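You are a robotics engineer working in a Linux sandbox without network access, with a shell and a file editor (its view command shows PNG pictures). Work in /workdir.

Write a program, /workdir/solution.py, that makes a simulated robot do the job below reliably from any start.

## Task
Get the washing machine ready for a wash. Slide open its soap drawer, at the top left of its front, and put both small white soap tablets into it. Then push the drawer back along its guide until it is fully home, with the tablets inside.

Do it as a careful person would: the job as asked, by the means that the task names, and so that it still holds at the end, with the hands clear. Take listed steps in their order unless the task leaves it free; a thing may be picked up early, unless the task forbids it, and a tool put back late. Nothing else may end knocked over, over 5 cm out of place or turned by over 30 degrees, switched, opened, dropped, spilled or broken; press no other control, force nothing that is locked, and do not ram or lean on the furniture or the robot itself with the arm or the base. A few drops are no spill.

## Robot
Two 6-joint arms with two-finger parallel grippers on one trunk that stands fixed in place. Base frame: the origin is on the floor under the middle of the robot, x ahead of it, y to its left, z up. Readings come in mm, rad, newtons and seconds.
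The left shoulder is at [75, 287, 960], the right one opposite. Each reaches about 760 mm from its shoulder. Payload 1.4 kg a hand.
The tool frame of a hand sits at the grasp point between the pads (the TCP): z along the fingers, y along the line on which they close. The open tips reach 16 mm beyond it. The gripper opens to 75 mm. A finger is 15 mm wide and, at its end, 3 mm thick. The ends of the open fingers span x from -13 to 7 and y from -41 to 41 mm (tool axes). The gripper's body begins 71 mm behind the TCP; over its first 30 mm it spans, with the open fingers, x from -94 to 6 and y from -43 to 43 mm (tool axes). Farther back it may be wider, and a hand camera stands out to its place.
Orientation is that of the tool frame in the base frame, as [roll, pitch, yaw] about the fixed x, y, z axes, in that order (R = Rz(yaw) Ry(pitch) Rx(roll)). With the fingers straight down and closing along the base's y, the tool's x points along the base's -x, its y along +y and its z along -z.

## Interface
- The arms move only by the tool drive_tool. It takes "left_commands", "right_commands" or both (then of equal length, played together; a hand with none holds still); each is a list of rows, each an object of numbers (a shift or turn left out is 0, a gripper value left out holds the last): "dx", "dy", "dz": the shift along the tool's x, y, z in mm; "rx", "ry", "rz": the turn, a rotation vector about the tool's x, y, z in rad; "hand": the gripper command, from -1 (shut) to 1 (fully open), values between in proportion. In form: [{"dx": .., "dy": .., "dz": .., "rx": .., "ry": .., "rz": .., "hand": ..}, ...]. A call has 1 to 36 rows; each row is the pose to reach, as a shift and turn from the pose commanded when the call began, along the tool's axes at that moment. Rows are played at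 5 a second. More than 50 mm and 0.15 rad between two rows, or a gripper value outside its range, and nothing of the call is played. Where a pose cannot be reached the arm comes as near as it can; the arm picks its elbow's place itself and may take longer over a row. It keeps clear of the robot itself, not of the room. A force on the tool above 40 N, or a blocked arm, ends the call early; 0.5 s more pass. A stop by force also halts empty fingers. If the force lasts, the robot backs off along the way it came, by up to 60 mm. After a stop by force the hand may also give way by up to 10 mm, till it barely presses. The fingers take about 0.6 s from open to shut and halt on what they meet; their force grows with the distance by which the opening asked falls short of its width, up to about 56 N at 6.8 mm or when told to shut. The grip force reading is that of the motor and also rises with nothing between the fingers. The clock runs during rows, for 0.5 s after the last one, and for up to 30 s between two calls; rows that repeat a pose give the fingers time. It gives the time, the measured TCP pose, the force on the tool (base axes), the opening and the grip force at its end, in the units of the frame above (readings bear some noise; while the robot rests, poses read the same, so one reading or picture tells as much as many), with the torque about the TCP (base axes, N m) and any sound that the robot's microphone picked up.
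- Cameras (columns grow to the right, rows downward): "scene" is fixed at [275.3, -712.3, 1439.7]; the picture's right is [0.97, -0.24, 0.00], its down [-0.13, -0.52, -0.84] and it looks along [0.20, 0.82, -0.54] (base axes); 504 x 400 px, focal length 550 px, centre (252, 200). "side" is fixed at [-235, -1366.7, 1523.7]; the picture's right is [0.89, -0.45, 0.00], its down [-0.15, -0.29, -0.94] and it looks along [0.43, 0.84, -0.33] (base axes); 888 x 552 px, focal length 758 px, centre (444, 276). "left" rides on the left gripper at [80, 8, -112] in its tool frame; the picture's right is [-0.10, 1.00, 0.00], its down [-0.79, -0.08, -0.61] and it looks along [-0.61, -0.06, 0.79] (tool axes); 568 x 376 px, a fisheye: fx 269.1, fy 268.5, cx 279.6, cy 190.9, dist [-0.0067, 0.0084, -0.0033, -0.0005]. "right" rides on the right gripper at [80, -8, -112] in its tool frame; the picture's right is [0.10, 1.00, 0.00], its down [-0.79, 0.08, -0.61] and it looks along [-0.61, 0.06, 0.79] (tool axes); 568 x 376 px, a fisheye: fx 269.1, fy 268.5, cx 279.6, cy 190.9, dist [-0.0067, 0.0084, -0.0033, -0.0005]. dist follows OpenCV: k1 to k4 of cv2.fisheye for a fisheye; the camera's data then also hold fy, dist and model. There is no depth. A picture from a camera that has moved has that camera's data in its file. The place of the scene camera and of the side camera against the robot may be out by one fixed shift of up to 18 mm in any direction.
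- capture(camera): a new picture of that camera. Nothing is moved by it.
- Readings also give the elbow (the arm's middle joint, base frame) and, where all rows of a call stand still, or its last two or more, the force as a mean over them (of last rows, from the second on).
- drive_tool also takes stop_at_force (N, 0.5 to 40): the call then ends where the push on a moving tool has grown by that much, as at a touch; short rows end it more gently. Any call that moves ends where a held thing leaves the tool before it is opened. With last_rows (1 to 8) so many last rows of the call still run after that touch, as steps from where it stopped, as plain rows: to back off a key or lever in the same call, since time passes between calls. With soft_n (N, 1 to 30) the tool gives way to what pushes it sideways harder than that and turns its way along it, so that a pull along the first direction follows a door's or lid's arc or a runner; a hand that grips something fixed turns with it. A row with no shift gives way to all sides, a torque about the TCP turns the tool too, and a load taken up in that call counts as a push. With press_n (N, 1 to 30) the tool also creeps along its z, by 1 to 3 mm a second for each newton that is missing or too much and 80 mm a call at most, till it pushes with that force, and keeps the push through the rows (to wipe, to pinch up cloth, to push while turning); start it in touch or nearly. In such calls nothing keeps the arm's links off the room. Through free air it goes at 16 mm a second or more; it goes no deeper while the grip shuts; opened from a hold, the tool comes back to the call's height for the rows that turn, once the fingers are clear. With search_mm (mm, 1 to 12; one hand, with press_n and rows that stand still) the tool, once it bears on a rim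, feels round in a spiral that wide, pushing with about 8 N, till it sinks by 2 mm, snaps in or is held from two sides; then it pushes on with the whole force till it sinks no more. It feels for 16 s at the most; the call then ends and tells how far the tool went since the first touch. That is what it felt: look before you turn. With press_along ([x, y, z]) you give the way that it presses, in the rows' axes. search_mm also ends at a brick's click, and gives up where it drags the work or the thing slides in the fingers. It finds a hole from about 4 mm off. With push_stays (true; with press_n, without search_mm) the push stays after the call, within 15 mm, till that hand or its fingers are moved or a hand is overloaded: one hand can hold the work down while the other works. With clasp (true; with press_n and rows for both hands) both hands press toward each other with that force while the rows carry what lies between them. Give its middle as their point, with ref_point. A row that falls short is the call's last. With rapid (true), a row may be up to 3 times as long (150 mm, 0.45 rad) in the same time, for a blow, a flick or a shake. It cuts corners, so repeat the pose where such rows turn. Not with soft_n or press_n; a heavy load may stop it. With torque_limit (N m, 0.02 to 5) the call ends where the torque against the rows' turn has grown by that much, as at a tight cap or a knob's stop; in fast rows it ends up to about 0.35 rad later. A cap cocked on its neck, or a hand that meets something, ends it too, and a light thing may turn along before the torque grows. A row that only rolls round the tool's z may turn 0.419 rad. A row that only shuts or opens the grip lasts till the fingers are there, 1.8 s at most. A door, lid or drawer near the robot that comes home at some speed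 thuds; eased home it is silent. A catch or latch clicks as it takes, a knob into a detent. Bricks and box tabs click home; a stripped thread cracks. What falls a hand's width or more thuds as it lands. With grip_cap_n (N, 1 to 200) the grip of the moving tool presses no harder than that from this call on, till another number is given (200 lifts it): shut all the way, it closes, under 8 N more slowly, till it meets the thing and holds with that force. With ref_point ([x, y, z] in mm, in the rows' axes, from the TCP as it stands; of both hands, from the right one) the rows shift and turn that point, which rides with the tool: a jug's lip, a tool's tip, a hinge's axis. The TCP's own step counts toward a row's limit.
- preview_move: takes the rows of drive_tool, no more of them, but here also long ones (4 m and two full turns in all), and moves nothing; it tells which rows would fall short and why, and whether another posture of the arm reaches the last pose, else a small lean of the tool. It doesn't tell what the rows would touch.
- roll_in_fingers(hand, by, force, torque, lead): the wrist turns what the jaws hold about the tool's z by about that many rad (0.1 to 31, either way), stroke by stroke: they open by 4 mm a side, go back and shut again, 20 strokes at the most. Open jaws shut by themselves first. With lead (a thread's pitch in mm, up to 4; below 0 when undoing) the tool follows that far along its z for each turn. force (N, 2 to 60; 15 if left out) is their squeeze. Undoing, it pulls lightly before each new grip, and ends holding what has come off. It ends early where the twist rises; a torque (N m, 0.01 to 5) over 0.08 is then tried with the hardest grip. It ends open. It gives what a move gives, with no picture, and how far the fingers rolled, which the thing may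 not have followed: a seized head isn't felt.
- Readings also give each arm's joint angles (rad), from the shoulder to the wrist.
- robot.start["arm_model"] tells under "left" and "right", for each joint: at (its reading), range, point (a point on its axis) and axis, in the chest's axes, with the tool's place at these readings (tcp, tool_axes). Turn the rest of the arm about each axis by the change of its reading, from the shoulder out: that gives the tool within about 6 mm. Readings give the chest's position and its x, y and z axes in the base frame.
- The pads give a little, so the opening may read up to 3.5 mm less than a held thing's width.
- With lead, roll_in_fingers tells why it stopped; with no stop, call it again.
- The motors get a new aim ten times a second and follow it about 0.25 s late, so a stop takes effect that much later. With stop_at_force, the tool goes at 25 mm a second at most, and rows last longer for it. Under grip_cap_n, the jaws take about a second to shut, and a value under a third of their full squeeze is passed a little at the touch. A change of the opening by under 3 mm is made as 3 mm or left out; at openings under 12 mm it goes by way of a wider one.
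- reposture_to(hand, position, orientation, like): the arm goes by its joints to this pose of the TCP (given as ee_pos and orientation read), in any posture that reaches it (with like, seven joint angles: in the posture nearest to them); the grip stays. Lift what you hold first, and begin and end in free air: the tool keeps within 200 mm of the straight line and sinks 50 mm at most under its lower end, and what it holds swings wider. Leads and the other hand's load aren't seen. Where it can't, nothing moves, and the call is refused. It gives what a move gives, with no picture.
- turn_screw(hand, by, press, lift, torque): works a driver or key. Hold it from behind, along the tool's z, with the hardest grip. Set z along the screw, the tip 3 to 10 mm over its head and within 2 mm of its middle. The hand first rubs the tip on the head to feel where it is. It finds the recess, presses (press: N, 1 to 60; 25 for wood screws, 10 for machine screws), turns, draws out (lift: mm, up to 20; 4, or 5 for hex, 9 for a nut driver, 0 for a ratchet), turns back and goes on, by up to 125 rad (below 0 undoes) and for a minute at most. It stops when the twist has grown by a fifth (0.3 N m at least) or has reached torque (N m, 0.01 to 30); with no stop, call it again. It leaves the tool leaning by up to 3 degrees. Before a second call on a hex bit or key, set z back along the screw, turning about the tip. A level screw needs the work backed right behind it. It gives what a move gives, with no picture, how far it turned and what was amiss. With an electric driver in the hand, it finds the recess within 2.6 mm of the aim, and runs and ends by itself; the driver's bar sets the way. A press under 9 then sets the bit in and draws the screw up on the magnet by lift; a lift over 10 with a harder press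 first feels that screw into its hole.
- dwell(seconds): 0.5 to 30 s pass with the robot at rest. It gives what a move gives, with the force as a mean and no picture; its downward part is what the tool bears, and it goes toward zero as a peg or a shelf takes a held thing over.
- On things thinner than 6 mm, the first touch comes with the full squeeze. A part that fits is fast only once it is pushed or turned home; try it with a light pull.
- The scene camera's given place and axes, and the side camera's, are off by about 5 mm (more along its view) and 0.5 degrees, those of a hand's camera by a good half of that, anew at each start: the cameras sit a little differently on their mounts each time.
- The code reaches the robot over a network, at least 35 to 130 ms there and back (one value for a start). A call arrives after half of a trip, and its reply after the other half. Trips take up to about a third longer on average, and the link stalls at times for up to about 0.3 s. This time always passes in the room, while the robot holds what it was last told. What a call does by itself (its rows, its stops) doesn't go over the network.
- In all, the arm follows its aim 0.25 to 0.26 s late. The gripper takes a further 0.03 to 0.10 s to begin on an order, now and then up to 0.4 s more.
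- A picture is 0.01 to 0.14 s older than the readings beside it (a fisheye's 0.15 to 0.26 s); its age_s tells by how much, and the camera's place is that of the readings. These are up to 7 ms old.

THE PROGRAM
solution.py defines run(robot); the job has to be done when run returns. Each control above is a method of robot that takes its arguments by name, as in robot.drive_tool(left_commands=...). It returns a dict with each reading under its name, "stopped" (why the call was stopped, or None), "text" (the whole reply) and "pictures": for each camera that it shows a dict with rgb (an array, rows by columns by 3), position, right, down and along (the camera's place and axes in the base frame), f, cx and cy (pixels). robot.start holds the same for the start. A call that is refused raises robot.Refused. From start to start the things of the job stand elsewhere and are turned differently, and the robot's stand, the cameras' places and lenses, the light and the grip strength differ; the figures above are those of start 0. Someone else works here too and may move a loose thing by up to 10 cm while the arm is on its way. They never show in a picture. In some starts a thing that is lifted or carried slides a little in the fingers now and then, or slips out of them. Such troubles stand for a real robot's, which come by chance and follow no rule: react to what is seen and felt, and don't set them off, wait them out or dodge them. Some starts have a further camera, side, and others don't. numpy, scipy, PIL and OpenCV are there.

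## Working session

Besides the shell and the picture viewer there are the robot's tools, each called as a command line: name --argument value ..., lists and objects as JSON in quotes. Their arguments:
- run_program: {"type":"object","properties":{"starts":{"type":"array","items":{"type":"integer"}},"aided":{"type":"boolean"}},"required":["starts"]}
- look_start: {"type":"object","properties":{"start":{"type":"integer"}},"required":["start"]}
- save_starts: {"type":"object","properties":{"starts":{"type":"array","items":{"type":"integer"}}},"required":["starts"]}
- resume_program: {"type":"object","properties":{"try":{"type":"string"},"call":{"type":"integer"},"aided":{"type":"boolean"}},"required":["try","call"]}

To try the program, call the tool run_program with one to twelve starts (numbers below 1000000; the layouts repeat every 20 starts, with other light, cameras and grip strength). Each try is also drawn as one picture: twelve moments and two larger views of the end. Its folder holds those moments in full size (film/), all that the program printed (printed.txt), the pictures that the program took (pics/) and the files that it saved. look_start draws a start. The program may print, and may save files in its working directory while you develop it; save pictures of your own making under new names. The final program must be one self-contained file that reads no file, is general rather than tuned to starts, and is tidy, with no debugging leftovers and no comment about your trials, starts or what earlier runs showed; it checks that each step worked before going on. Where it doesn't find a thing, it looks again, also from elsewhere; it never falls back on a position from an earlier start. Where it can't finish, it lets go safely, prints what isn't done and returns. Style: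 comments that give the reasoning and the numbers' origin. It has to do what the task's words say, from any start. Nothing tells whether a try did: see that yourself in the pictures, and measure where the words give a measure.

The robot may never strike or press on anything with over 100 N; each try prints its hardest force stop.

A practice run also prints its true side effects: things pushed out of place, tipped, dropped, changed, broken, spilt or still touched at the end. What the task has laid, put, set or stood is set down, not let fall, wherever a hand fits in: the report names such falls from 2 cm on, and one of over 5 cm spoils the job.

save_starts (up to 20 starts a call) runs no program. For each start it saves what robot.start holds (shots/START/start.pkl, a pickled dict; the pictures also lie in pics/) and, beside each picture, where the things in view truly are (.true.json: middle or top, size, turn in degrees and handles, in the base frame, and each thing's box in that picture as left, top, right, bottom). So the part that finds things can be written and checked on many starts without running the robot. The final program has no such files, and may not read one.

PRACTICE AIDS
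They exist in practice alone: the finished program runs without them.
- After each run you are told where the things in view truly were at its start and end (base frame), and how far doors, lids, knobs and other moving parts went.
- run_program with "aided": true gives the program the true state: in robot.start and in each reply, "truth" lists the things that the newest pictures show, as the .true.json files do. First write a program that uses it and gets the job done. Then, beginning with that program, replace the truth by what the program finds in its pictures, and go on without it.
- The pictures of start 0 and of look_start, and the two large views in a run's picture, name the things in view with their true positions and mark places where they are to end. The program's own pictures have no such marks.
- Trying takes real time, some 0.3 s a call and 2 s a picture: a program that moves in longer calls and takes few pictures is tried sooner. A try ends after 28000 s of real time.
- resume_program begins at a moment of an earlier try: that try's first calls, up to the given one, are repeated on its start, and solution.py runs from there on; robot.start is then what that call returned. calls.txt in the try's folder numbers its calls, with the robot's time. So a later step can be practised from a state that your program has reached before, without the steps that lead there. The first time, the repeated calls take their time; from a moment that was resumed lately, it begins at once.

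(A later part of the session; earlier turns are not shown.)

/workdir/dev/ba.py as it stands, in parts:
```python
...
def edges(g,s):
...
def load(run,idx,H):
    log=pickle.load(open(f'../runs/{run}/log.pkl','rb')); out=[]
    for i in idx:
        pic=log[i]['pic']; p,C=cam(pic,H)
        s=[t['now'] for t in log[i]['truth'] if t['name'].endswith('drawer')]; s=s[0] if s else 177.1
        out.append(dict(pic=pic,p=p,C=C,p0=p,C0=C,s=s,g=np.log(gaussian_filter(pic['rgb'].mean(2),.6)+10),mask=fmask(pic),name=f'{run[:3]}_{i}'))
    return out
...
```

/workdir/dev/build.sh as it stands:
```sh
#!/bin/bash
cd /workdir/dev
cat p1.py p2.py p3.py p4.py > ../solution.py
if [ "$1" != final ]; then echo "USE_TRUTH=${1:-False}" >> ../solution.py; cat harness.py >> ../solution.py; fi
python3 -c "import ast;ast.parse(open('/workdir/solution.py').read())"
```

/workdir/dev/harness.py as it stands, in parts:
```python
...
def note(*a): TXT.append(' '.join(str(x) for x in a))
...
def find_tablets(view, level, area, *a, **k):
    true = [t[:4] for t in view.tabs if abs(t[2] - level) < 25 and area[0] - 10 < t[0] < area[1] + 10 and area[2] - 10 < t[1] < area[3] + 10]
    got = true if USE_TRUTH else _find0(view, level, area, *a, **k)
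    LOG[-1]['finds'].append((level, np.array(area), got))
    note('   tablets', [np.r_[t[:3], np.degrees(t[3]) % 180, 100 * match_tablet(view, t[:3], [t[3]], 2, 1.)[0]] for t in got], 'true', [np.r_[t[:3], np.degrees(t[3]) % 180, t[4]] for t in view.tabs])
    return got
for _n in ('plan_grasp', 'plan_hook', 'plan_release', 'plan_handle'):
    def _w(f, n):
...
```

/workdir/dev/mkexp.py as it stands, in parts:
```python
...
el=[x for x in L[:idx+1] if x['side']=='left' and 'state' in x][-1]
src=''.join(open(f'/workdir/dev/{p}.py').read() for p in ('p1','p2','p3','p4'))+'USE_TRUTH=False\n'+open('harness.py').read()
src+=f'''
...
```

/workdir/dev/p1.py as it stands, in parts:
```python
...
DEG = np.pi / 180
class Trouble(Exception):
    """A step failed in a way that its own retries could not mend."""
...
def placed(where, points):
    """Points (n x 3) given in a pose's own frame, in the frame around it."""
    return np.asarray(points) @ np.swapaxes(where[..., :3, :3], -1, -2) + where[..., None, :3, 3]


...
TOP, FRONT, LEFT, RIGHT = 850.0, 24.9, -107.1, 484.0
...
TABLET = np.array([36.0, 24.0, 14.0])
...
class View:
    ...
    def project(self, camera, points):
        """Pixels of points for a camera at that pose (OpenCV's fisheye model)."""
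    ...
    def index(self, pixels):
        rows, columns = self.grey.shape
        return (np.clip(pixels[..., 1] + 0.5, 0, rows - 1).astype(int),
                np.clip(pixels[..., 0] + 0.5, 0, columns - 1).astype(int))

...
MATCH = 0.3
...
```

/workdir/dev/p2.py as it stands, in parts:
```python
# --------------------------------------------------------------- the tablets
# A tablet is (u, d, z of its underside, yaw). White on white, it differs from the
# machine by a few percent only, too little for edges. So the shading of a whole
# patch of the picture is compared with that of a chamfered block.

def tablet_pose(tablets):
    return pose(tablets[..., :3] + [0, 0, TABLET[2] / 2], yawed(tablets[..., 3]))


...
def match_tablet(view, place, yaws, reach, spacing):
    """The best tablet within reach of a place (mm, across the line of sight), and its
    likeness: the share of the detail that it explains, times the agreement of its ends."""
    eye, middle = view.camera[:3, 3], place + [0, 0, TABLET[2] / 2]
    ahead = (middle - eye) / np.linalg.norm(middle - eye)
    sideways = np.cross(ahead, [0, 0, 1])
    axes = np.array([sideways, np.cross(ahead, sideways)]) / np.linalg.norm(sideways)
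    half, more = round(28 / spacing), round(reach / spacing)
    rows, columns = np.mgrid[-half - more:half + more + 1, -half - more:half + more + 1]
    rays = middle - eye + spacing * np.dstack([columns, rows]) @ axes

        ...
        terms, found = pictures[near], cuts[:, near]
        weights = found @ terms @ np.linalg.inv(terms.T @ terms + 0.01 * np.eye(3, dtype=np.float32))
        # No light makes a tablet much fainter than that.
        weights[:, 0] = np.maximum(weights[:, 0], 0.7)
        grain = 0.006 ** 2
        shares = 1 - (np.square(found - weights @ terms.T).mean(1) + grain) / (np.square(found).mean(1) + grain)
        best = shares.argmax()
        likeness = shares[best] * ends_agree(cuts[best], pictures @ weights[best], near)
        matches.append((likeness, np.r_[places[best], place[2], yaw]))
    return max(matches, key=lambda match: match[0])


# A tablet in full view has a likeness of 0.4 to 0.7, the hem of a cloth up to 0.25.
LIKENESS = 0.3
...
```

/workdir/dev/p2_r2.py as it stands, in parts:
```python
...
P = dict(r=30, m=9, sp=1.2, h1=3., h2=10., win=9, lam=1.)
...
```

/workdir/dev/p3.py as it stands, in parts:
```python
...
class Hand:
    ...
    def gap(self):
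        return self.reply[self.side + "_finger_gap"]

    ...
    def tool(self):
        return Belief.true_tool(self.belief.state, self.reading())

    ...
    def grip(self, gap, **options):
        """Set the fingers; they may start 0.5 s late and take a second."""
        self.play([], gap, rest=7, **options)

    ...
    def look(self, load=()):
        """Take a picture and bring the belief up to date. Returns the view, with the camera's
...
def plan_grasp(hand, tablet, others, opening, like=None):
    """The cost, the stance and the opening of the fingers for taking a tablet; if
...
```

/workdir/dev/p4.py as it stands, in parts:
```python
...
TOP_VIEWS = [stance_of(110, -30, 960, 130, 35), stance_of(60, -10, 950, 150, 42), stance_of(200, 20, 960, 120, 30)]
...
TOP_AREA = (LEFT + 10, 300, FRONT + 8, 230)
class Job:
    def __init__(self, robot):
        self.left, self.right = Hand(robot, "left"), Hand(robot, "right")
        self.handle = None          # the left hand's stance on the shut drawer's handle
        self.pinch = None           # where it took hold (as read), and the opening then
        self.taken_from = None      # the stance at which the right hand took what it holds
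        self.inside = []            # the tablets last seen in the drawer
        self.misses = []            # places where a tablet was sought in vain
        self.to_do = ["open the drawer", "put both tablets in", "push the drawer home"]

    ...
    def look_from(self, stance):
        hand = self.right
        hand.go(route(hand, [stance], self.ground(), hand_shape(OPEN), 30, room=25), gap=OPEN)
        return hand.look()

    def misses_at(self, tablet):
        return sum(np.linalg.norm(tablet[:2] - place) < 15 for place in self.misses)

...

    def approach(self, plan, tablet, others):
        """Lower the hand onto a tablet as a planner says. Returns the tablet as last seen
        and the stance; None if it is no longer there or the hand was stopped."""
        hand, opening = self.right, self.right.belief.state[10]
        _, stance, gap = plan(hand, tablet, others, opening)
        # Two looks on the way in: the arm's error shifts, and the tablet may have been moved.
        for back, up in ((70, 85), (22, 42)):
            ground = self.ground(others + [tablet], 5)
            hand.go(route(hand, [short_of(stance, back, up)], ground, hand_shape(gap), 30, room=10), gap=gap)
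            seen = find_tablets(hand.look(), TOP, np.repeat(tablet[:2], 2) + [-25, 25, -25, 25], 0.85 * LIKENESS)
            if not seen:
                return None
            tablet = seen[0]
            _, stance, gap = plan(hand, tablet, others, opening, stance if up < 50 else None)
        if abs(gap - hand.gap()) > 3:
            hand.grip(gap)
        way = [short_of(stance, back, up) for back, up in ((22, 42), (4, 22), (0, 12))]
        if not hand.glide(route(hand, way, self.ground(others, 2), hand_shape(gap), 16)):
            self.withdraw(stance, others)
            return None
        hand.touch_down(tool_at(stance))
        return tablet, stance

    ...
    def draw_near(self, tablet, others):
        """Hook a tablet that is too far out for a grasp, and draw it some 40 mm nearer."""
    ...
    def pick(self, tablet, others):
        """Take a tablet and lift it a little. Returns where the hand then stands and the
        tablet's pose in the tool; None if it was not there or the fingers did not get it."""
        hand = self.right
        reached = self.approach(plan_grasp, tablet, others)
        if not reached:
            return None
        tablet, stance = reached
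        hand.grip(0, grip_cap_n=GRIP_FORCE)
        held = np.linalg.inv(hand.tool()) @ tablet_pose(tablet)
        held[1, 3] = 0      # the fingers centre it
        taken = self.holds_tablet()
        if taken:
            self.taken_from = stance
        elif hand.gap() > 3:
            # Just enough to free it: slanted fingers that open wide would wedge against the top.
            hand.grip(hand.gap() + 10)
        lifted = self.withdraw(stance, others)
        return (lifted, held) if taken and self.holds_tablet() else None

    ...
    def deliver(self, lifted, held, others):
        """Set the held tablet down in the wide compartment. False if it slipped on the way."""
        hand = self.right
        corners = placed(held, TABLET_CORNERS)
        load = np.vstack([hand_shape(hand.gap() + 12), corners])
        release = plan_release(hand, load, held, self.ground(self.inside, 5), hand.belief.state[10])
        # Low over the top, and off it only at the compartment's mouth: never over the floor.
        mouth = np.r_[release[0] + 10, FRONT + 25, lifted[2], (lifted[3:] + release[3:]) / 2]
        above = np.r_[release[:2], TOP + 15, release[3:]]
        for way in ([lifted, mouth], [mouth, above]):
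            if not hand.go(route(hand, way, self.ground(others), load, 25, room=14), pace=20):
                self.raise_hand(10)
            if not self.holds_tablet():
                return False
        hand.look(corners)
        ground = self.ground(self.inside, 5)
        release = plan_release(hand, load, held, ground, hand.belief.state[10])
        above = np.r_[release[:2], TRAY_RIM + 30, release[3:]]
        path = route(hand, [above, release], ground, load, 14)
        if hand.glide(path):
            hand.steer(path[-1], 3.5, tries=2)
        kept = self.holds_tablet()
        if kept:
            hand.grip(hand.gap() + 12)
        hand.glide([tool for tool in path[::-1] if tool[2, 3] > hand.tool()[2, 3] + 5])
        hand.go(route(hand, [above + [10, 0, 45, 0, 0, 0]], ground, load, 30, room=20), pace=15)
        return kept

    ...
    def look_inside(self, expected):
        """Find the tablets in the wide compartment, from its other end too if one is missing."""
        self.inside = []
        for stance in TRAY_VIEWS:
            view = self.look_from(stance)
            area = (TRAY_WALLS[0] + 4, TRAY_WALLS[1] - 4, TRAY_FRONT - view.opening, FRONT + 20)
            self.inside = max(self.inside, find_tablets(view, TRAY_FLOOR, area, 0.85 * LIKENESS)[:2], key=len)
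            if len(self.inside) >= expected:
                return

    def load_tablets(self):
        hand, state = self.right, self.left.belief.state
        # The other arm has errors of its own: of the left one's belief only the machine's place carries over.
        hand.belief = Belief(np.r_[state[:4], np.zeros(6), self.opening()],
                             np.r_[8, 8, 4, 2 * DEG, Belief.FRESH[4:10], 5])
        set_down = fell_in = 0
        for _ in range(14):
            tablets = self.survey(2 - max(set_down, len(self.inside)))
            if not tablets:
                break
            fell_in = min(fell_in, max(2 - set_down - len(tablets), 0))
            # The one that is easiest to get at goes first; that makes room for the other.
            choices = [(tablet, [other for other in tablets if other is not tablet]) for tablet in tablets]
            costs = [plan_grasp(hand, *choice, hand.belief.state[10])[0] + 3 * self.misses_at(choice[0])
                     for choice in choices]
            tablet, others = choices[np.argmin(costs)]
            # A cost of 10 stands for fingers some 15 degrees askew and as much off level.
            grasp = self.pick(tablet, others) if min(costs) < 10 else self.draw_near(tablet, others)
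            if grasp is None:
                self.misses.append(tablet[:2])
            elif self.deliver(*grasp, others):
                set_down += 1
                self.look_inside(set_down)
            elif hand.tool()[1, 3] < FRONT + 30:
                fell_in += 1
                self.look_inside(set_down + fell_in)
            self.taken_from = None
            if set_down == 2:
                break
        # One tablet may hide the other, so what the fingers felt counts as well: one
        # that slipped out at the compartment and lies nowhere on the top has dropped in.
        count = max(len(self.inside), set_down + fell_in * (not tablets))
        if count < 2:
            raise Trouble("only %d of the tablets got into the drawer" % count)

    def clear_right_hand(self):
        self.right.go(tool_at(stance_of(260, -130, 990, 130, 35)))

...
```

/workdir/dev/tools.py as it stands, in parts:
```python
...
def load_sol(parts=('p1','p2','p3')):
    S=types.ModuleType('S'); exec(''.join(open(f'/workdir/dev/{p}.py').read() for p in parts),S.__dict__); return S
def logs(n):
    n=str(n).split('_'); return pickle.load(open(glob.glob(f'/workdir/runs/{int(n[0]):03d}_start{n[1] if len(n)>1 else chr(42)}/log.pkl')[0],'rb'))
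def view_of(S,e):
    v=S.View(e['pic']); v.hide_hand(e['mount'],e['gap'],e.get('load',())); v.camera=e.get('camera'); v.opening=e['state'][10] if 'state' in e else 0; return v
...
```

View /workdir/pics/v.png

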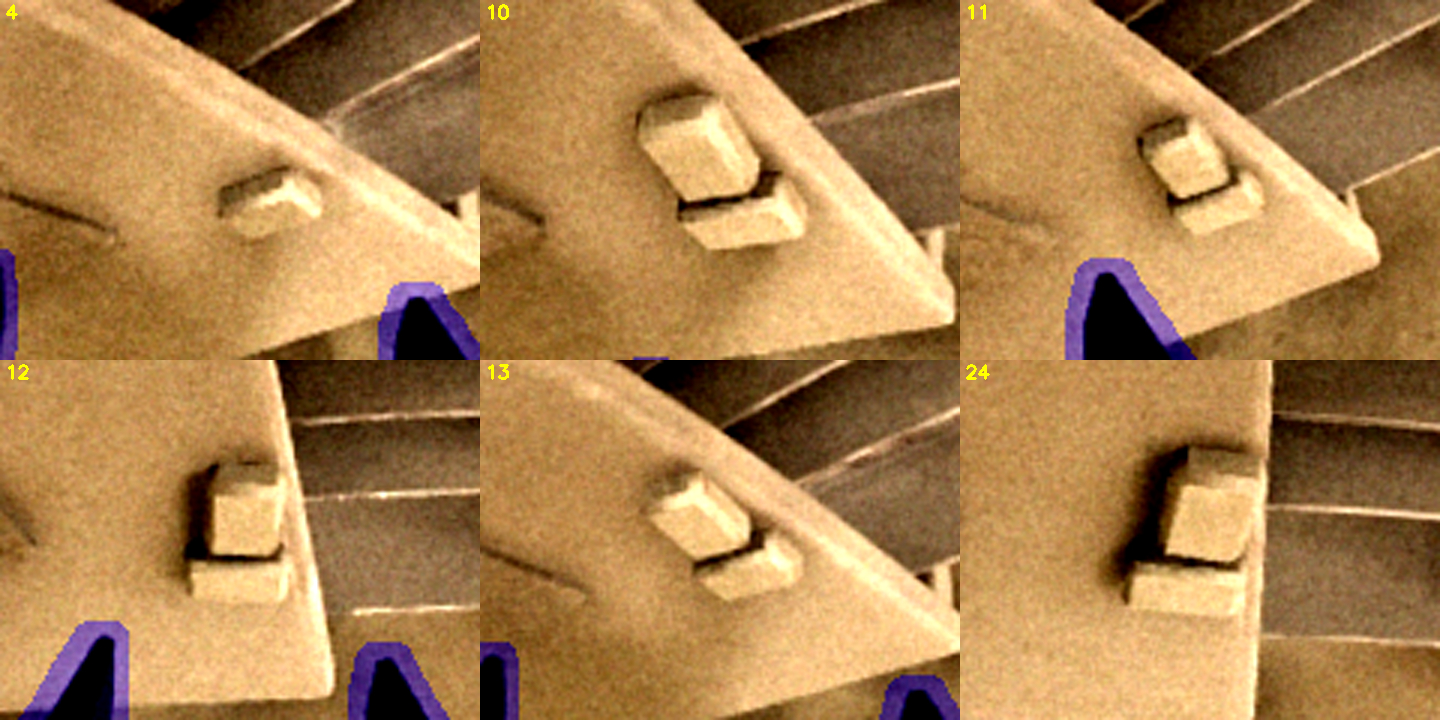

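```bash
cd /workdir/dev; cat > t21.py <<'E'
from tools import *
import copy
S=load_sol(); L=logs('19_218'); D=S.DEG
A=np.array([54.5,41,850,165*D]); B=np.array([17,49.5,850,85*D])
def masked(v,t,grow):
    w=copy.copy(v); m=np.zeros(v.grey.shape,np.uint8)
    c=S.placed(S.tablet_pose(t),S.TABLET_CORNERS+np.sign(S.TABLET_CORNERS)*[grow,grow,0])
    cv2.fillConvexPoly(m,cv2.convexHull(np.int32(v.project(v.camera,c)+.5)),1); w.free=v.free&(m==0); return w
for i in (9,10,11,12,13,14,15,16,20,21,24,28,32):
    v=view_of(S,L[i]); o=[]
    for t,other in ((A,B),(B,A)):
        l,p=S.match_tablet(v,t[:3],np.arange(0,np.pi,7.5*D),6,1.)
        o.append('%.2f %s %3.0f'%(l,p[:2]-t[:2],np.degrees(p[3])))
        for g in (0,3):
            l,p=S.match_tablet(masked(v,other,g),t[:3],np.arange(0,np.pi,7.5*D),6,1.)
            o.append('%.2f'%l)
        o.append('|')
    print(i,L[i]['tag'][:12],*o)
E
python3 t21.py; python3 audit.py 19 | cut -c1-330
```

```text
9 look_from<su 0.14 [-0.9 -2. ] 165 0.16 0.18 | 0.09 [  3.2 -11.6]  68 0.11 0.16 |
10 look_from<su 0.35 [0. 0.] 165 0.38 0.36 | 0.20 [-13.1   3.3]  75 0.26 0.13 |
11 look_from<su 0.44 [-0. -0.] 165 0.47 0.47 | 0.18 [-12.3   3.2]  82 0.19 0.03 |
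12 approach<pic 0.15 [0.6 2.9] 158 0.20 0.17 | 0.21 [-11.3   1.3]  82 0.24 0.11 |
13 look_from<su 0.34 [-0.7 -0.7] 172 0.32 0.34 | 0.26 [-0.7 -0.7]  90 0.34 0.22 |
14 look_from<su 0.36 [0. 0.] 165 0.35 0.34 | 0.24 [-1.5  1.1]  90 0.32 0.23 |
15 look_from<su 0.38 [0. 0.] 165 0.46 0.46 | 0.20 [-12.2   3.2]  82 0.19 0.06 |
16 approach<pic 0.26 [0.2 3. ] 165 0.31 0.30 | 0.18 [11.   4.7] 150 0.20 0.09 |
20 approach<pic 0.22 [0.6 2.9] 158 0.29 0.30 | 0.29 [-11.2   1.4]  82 0.22 0.10 |
21 look_from<su 0.27 [-0.7 -0.7] 165 0.24 0.25 | 0.18 [-0.7  2.1]  82 0.22 0.11 |
24 approach<pic 0.17 [-1.6 -0.9] 165 0.19 0.19 | 0.21 [-10.5   4.9]  75 0.27 0.15 |
28 approach<pic 0.21 [0.1 3. ] 165 0.26 0.25 | 0.24 [-10.6   4. ]  75 0.27 0.10 |
32 approach<pic 0.19 [1.7 3.9] 158 0.24 0.25 | 0.28 [-10.6   4. ]  75 0.26 0.11 |
start200 handle(29.4) pick(c0.3 dz-1 gap23.6) rel(z18) pick(c0.5 dz-1 gap23.6) rel(z22) click Fr13 Fshut21
start201 handle(28.1) pick(c0.0 dz-2 gap23.7) rel(z16) pick(c1.4 dz3 gap35.5) STOP@67:deliver<load_tablets: stopped in row 9 (right h thud none none none click Fr15 Fshut24
start205 handle(29.0) pick(c0.3 dz-2 gap23.5) rel(z4) pick(c0.2 dz-1 gap23.5) rel(z10) click Fr14 Fshut24
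start207 handle(27.3) pick(c0.1 dz-2 gap23.6) rel(z36) pick(c5.6 dz0 gap35.5) rel(z32) click Fr16 Fshut21
start209 handle(29.1) pick(c0.0 dz-2 gap23.6) rel(z29) pick(c1.5 dz-0 gap35.5) rel(z26) click Fr15 Fshut28
start212 handle(29.4) pick(c0.0 dz-1 gap23.4) rel(z7) pick(c0.1 dz1 gap23.4) rel(z12) click Fr14 Fshut22
start213 handle(29.1) pick(c1.3 dz0 gap35.5) rel(z24) none HOOK pick(c6.3 dz4 gap35.5) rel(z21) click Fr18 Fshut24
start214 handle(29.2) pick(c0.0 dz-2 gap0.0) pick(c0.0 dz-3 gap23.6) rel(z6) pick(c0.6 dz-0 gap23.6) rel(z7) click Fr12 Fshut21
start215 handle(29.0) pick(c1.1 dz-2 gap23.4) rel(z13) pick(c1.3 dz-2 gap35.7) rel(z5) click Fr16 Fshut26
start216 handle(29.4) pick(c0.0 dz-1 gap23.8) rel(z23) pick(c1.5 dz1 gap35.3) rel(z23) click Fr14 Fshut24
start218 handle(27.2) pick(c0.0 dz-2 gap23.5) STOP@32:deliver<load_tablets: stopped in row 15 (right  none none none none none none none none none none none Fr17 Fshut0
start219 handle(29.2) pick(c0.3 dz-1 gap23.6) rel(z5) pick(c1.1 dz-1 gap35.6) rel(z5) click Fr14 Fshut25
```

```bash
cd /workdir/dev; nproc; cat > t22.py <<'E'
from tools import *
import multiprocessing as mp, os
cv2.setNumThreads(1)
S=load_sol(); D=S.DEG
def one(d):
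    L=pickle.load(open(d+'/log.pkl','rb')); rng=np.random.default_rng(1); out=[]
    tabs=[t for e in L for f in e['finds'] if f[0]==850 for t in f[2]]
    for i,e in enumerate(L):
        if not e['tag'].startswith('approach') or not e['finds']: continue
        v=view_of(S,e); c=e['finds'][0][1].reshape(2,2).mean(1)
        for _ in range(10):
            p=np.r_[c+rng.uniform(-70,70,2),850]
            if p[1]<38 or any(np.linalg.norm(p[:2]-t[:2])<42 for t in tabs) or not v.free[v.index(v.project(v.camera,p[None]))][0]: continue
            l,t=S.match_tablet(v,p,rng.uniform(0,3.14)+np.arange(-15,16,7.5)*D,5,1.)
            out.append((l,p[0],p[1]))
    return out
with mp.Pool(4) as P: R=np.array(sum(P.map(one,[d for d in sorted(glob.glob('/workdir/runs/01[89]_*')) if '218' not in d]),[]))
cl=(R[:,1]>20)&(R[:,2]>100)
np.set_printoptions(precision=2)
print(len(R),cl.sum()); print('bare',np.percentile(R[~cl,0],[50,90,97,99,100])); print('cloth',np.percentile(R[cl,0],[50,90,97,99,100]))
E
OMP_NUM_THREADS=1 python3 t22.py
```

```text
2
396 121
bare [ 0.   -0.    0.01  0.02  0.05]
cloth [-0.01  0.    0.02  0.04  0.07]
```

```bash
cd /workdir/dev; cp p4.py p4_r19.bak; cp p2.py p2_r19.bak; python3 - <<'E'
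import re
s=open('p2.py').read()
s=s.replace('''# A tablet is (u, d, z of its underside, yaw). White on white, it differs from the
# machine by a few percent only, too little for edges. So the shading of a whole
# patch of the picture is compared with that of a chamfered block.''','''# A tablet is (u, d, z of its underside, yaw, likeness). White on white, it differs
# from the machine by a few percent only, too little for edges. So the shading of a
# whole patch of the picture is compared with that of a chamfered block.''')
s=s.replace('''    """The best tablet within reach of a place (mm, across the line of sight), and its
    likeness: the share of the detail that it explains, times the agreement of its ends."""''','''    """The best tablet within reach of a place (mm, across the line of sight). Its likeness
    is the share of the detail that it explains, times the agreement of its ends."""''')
s=s.replace('''        matches.append((likeness, np.r_[places[best], place[2], yaw]))
    return max(matches, key=lambda match: match[0])''','''        matches.append(np.r_[places[best], place[2], yaw, likeness])
    return max(matches, key=lambda tablet: tablet[4])''')
i=s.index('# A tablet in full view has')
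s=s[:i]+'''# A tablet by itself has a likeness of 0.4 to 0.7, one that touches the other about
# half of that. The hem of a cloth reaches 0.25 at its likest spot and 0.07 elsewhere.
PLAIN, FAINT, TRACE = 0.3, 0.2, 0.12


def apart(tablet, other):
    return np.linalg.norm(tablet[:2] - other[:2])


def distinct(tablets):
    """Without the later sightings of each: two tablets lie at least their width apart."""
    kept = []
    for tablet in tablets:
        if all(apart(tablet, other) > TABLET[1] - 4 for other in kept):
            kept.append(tablet)
    return kept


def find_tablets(view, level, area, least):
    """The tablets that lie at a level within an area (least and most u, then d), likest first."""
    u, d = np.meshgrid(*(np.linspace(a, b, 2 * int((b - a) / 36) + 3)[1::2] for a, b in (area[:2], area[2:])))
    places = np.c_[u.ravel(), d.ravel(), np.full(u.size, level)]
    places = places[view.free[view.index(view.project(view.camera, places))]]
    rough = [match_tablet(view, place, np.arange(0, np.pi, 20 * DEG), 18, 1.5) for place in places]
    fine = [match_tablet(view, tablet[:3], np.arange(0, np.pi, 7.5 * DEG), 6, 1.0)
            for tablet in rough if tablet[4] > least / 2]
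    return distinct(tablet for tablet in sorted(fine, key=lambda tablet: -tablet[4])
                    if tablet[4] > least and area[0] < tablet[0] < area[1] and area[2] < tablet[1] < area[3])


def find_again(view, tablet, others):
    """A tablet on the top as it shows in a new picture; None if it is gone. Just where
    and as it lay before, a trace of it is proof enough."""
    for found in find_tablets(view, TOP, np.repeat(tablet[:2], 2) + [-25, 25, -25, 25], 0.85 * PLAIN):
        if all(apart(found, tablet) < apart(found, other) for other in others):
            return found
    found = match_tablet(view, tablet[:3], tablet[3] + np.linspace(-15, 15, 5) * DEG, 5, 1.0)
    return found if found[4] > TRACE else None
'''
open('p2.py','w').write(s)

s=open('p4.py').read()
a=s.index('    def misses_at'); b=s.index('    def approach')
s=s[:a]+'''    def doubt(self, tablet):
        """One for each time that a tablet was sought there in vain, and one if it is faint."""
        return sum(apart(tablet, miss) < 15 for miss in self.misses) + (tablet[4] < PLAIN)

    def survey(self, wanted):
        """The tablets on the top, from as many viewpoints as it takes to see those wanted.
        If too few are plain, the likest of the faint ones make up the number."""
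        sightings = []
        for stance in TOP_VIEWS:
            view = self.look_from(stance)
            if view.match > MATCH:
                sightings += find_tablets(view, TOP, TOP_AREA, FAINT)
            tablets = distinct(sorted(sightings, key=lambda tablet: -tablet[4]))
            plain = [tablet for tablet in tablets if tablet[4] > PLAIN]
            lacking = wanted - sum(self.doubt(tablet) < 3 for tablet in plain)
            if plain and lacking <= 0:
                break
        faint = [tablet for tablet in tablets[len(plain):] if self.doubt(tablet) < 3]
        return plain + faint[:max(lacking, 0)]

'''+s[b:]
s=s.replace('''            seen = find_tablets(hand.look(), TOP, np.repeat(tablet[:2], 2) + [-25, 25, -25, 25], 0.85 * LIKENESS)
            if not seen:
                return None
            tablet = seen[0]
''','''            tablet = find_again(hand.look(), tablet, others)
            if tablet is None:
                return None
''')
s=s.replace('''        elif hand.gap() > 3:
            # Just enough to free it: slanted fingers that open wide would wedge against the top.
            hand.grip(hand.gap() + 10)''','''        else:
            # Just enough to free it: slanted fingers that open wide would wedge against the top.
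            hand.grip(hand.gap() + 12)''')
s=s.replace('''        # Low over the top, and off it only at the compartment's mouth: never over the floor.
        mouth = np.r_[release[0] + 10, FRONT + 25, lifted[2], (lifted[3:] + release[3:]) / 2]
        above = np.r_[release[:2], TOP + 15, release[3:]]
        for way in ([lifted, mouth], [mouth, above]):''','''        # Low over the top, well in from its edge, and off it only at the compartment's
        # mouth: never over the floor.
        mouth = np.r_[release[0] + 10, FRONT + 25, lifted[2], (lifted[3:] + release[3:]) / 2]
        inland = np.r_[lifted[0], max(lifted[1], mouth[1] + 0.15 * (lifted[0] - mouth[0])), lifted[2:]]
        above = np.r_[release[:2], TOP + 15, release[3:]]
        for way in ([lifted, inland, mouth], [mouth, above]):''')
s=s.replace("area, 0.85 * LIKENESS)[:2]","area, 0.85 * PLAIN)[:2]")
a=s.index('        set_down = fell_in = 0'); b=s.index('    def clear_right_hand')
s=s[:a]+'''        set_down = fell_in = 0
        for _ in range(14):
            tablets = self.survey(2 - max(set_down, len(self.inside)))
            lying = sum(tablet[4] > PLAIN for tablet in tablets)
            fell_in = min(fell_in, max(2 - set_down - lying, 0))
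            choice = self.choose(tablets)
            if choice is None:
                break
            cost, tablet, others = choice
            # A cost of 10 stands for fingers some 15 degrees askew and as much off level.
            grasp = self.pick(tablet, others) if cost < 10 else self.draw_near(tablet, others)
            if grasp is None:
                self.misses.append(tablet)
            elif self.deliver(*grasp, others):
                set_down += 1
                self.look_inside(set_down + fell_in)
            elif hand.tool()[1, 3] < FRONT + 30:
                fell_in += 1
                self.look_inside(set_down + fell_in)
            self.taken_from = None
            if set_down == 2:
                break
        # One tablet may hide the other, so what the fingers felt counts as well: one
        # that slipped out at the compartment and lies nowhere on the top has dropped in.
        count = max(len(self.inside), set_down + fell_in * (choice is None))
        if count < 2:
            raise Trouble("only %d of the tablets got into the drawer" % count)

'''+s[b:]
s=s.replace('''    def load_tablets(self):''','''    def choose(self, tablets):
        """The cost of the next grasp, its tablet and the others; None if none is worth a try.
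        The easiest goes first, which makes room for the other. Of two easy ones it is
        the one nearer the compartment, so that it is not carried over the other."""
        hand, choices = self.right, []
        for tablet in tablets:
            if self.doubt(tablet) < 3:
                others = [other for other in tablets if other is not tablet]
                cost = plan_grasp(hand, tablet, others, hand.belief.state[10])[0] + 3 * self.doubt(tablet)
                choices.append((cost, tablet, others))
        return min(choices, key=lambda choice: choice[0] + 0.02 * choice[1][0], default=None)

    def load_tablets(self):''')
s=s.replace("self.misses = []            # places where a tablet was sought in vain","self.misses = []            # tablets as they were seen before a try that failed")
open('p4.py','w').write(s)
h=open('harness.py').read()
h=h.replace("true = [t[:4] for t in view.tabs","true = [np.r_[t[:4], .6] for t in view.tabs").replace("100 * match_tablet(view, t[:3], [t[3]], 2, 1.)[0]","100 * t[4]")
h=h.replace("for _n in ('plan_grasp'","""_again0 = find_again
def find_again(view, tablet, others):
    t = _again0(view, tablet, others)
    if t is None or t[4] < 0.85 * PLAIN: note('   again', None if t is None else np.r_[t[:3], np.degrees(t[3]) % 180, 100 * t[4]])
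    return t
for _n in ('plan_grasp'""",1)
open('harness.py','w').write(h)
E
grep -n "LIKENESS\|misses_at" p?.py; grep -n "tablet + \|tablet - \|tablets\[" p3.py p4.py
cat > e6.py <<'E'
def body(job):
    job.opening=lambda: job.right.belief.state[10]
    keep=job.right.belief; B=Belief
    globals()['Belief']=type('B',(B,),{'__new__':lambda c,*a: keep})
    job.load_tablets(); print('ok')
E
python3 mkexp.py 19_218 9 e6.py
```

```text
p4.py:179:        faint = [tablet for tablet in tablets[len(plain):] if self.doubt(tablet) < 3]Traceback (most recent call last):
  File "/workdir/dev/mkexp.py", line 14, in <module>
    TRUTH['M']=np.array({e['M'].tolist()})
                         ^^^^^^^^^^^^^
AttributeError: 'NoneType' object has no attribute 'tolist'
```

```bash
cd /workdir/dev; sed -i "s/TRUTH\['M'\]=np.array({e\['M'\].tolist()})/TRUTH.update({{'M':np.array({e['M'].tolist() if e['M'] is not None else 0})}} if {e['M'] is not None} else {{}})/" mkexp.py
cat > e6.py <<'E'
def body(job):
    job.opening=lambda: 200.
    job.load_tablets(); print('ok')
E
python3 mkexp.py 19_218 11 e6.py; grep -n "TRUTH.update" ../solution.py; sed -n 40,46p ../runs/019_start218/calls.txt
```

```text
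resume at call 42
1394:    TRUTH.update({'M':np.array(0)} if False else {})
40 71.0 s capture
41 74.2 s drive_tool
42 74.3 s capture
43 79.3 s drive_tool
44 79.4 s capture
45 82.3 s drive_tool
46 82.4 s capture
```

resume_program --try "019_start218" --call 42

```text
start 218: the program ran to its end; ended at 192 s after 63 calls; force stops 0; side effects: washer drawer is still touched; picture: runs/020_start218/film.png
truly, at the start (base frame, mm): washing machine soap drawer middle [702.0, -156.0, 770.0], slid to 0.0 (shut 0.0, open 200.0); dishwasher tablet middle [652.0, -128.0, 857.0], turned 125.0 degrees; dishwasher tablet middle [564.0, -239.0, 857.0], turned -24.0 degrees; washing machine power button middle [406.0, -335.0, 760.0], slid to -0.0 (shut 0.0, open 2.0); washing machine program dial middle [510.0, -219.0, 776.0], turned to -0.0 degrees (shut 0.0, open 315.0); washing machine start button middle [332.0, -409.0, 760.0], slid to -0.0 (shut 0.0, open 2.0); bread board middle [311.0, 424.0, 1165.0], turned -45.0 degrees
truly, at the end (base frame, mm): washing machine soap drawer middle [566.0, -21.0, 770.0], slid to 191.8 (shut 0.0, open 200.0); dishwasher tablet middle [643.0, -42.0, 748.0], turned 129.0 degrees; washing machine soap drawer inside top [614.0, -6.0, 741.0], turned -135.0 degrees; dishwasher tablet middle [593.0, 13.0, 748.0], turned 44.0 degrees; washing machine program dial middle [510.0, -219.0, 776.0], turned to -0.0 degrees (shut 0.0, open 315.0); washing machine power button middle [406.0, -335.0, 760.0], slid to -0.0 (shut 0.0, open 2.0); face cloth middle [687.0, -403.0, 853.0], its own corners [[466.0, -401.0, 853.0], [678.0, -616.0, 853.0], [898.0, -407.0, 853.0], [686.0, -192.0, 853.0]], 100% lying open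; washing machine start button middle [332.0, -409.0, 760.0], slid to -0.0 (shut 0.0, open 2.0); washing machine door middle [510.0, -230.0, 442.0], turned to 0.0 degrees (shut 0.0, open 130.0)
truly, parts that move: washing machine soap drawer slides from 0 (shut) to 200 (open) mm: 0 at the start, 0 to 193.4 on the way, 191.8 at the end; washing machine power button slides from 0 (shut) to 2 (open) mm: -0 at the start, -0 to -0 on the way, -0 at the end; washing machine program dial turns from 0 (shut) to 315 (open) degrees: -0 at the start, -0 to -0 on the way, -0 at the end; washing machine start button slides from 0 (shut) to 2 (open) mm: -0 at the start, -0 to -0 on the way, -0 at the end; washing machine door turns from 0 (shut) to 130 (open) degrees: 0 at the start, 0 to 0 on the way, 0 at the end
ok
```

```bash
cd /workdir/dev; python3 audit.py 20 | cut -c1-300; grep -E "tablets|again" ../runs/020_start218/trace.txt | sed 's/  */ /g' | cut -c1-160 | head -20; ./build.sh
```

```text
start218 none none pick(c0.3 dz0 gap23.5) rel(z22) pick(c1.1 dz0 gap35.5) STOP@55:deliver<load_tablets: stopped in row 9 (right h thud none none none Fr15 Fshut0
 tablets [([ 53.4, 40.2, 850. , 165. , 31.3]), ([ 15.8, 51.4, 850. , 90. , 25. ])] true []
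 tablets [([ 54.5, 41.1, 850. , 165. , 37.3])] true []
 tablets [([ 54.1, 41.3, 850. , 165. , 40. ])] true []
 tablets [] true []
 again [ 54.7 44.2 850. 157.5 18. ]
 tablets [] true []
 again [ 54.1 42.3 850. 165. 22.9]
20 110s r deliver<load_tablets tip [-31.4 56.3 894.9] lag [ 2.3 -6.3 8.2] F [-13.9 -5.1 -2.4] gap 23.5 15.3 slk 4 89 
21 114s r deliver<load_tablets tip [-44.1 -92.7 871.6] lag [ 2.3 -2.6 6.6] F [-1. -0.3 0.5] gap 23.5 15.4 slk 2 69 
22 LOOK 5 r deliver<load_tablets match 0.71 jump [ 0.4 0.6 -2.5] [ 0.4 -0. -0. ] state [ 632.2 -81.7 -4. -136.2 7.3 -5.3 4.6 0.7 1.4 0.9 193.1] true s []
37 136s r deliver<load_tablets tip [-33.8 -93.4 881.3] lag [ 1.2 -0.5 -8.5] F [-2.2 0. -1.5] gap 35.5 0.1 slk 2 63 
 tablets [([-36.4, -90.6, 741. , 0. , 56.3])] true []
 tablets [([ 18. , 48.6, 850. , 82.5, 51.1])] true []
 tablets [([ 18.4, 52.5, 850. , 75. , 34.6])] true []
 tablets [([ 19. , 51.9, 850. , 75. , 44.7])] true []
54 171s r deliver<load_tablets tip [-29.1 54. 891.8] lag [-0.8 -6.2 4.9] F [-7.4 -2.1 -0.4] gap 35.5 14.6 slk 2 87 
55 175s r deliver<load_tablets tip [-43.6 -41.5 877.9] lag [0. 0. 0.] F [-7.2 -4.3 -0.8] gap 7.2 0.1 slk 0 70 STOP stopped in row 9 (right hand): the held thing
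 tablets [([-37.5, -91. , 741. , 172.5, 52.6]), ([-36.7, -17. , 741. , 90. , 38.7])] true []
 tablets [] true []
 tablets [] true []
```

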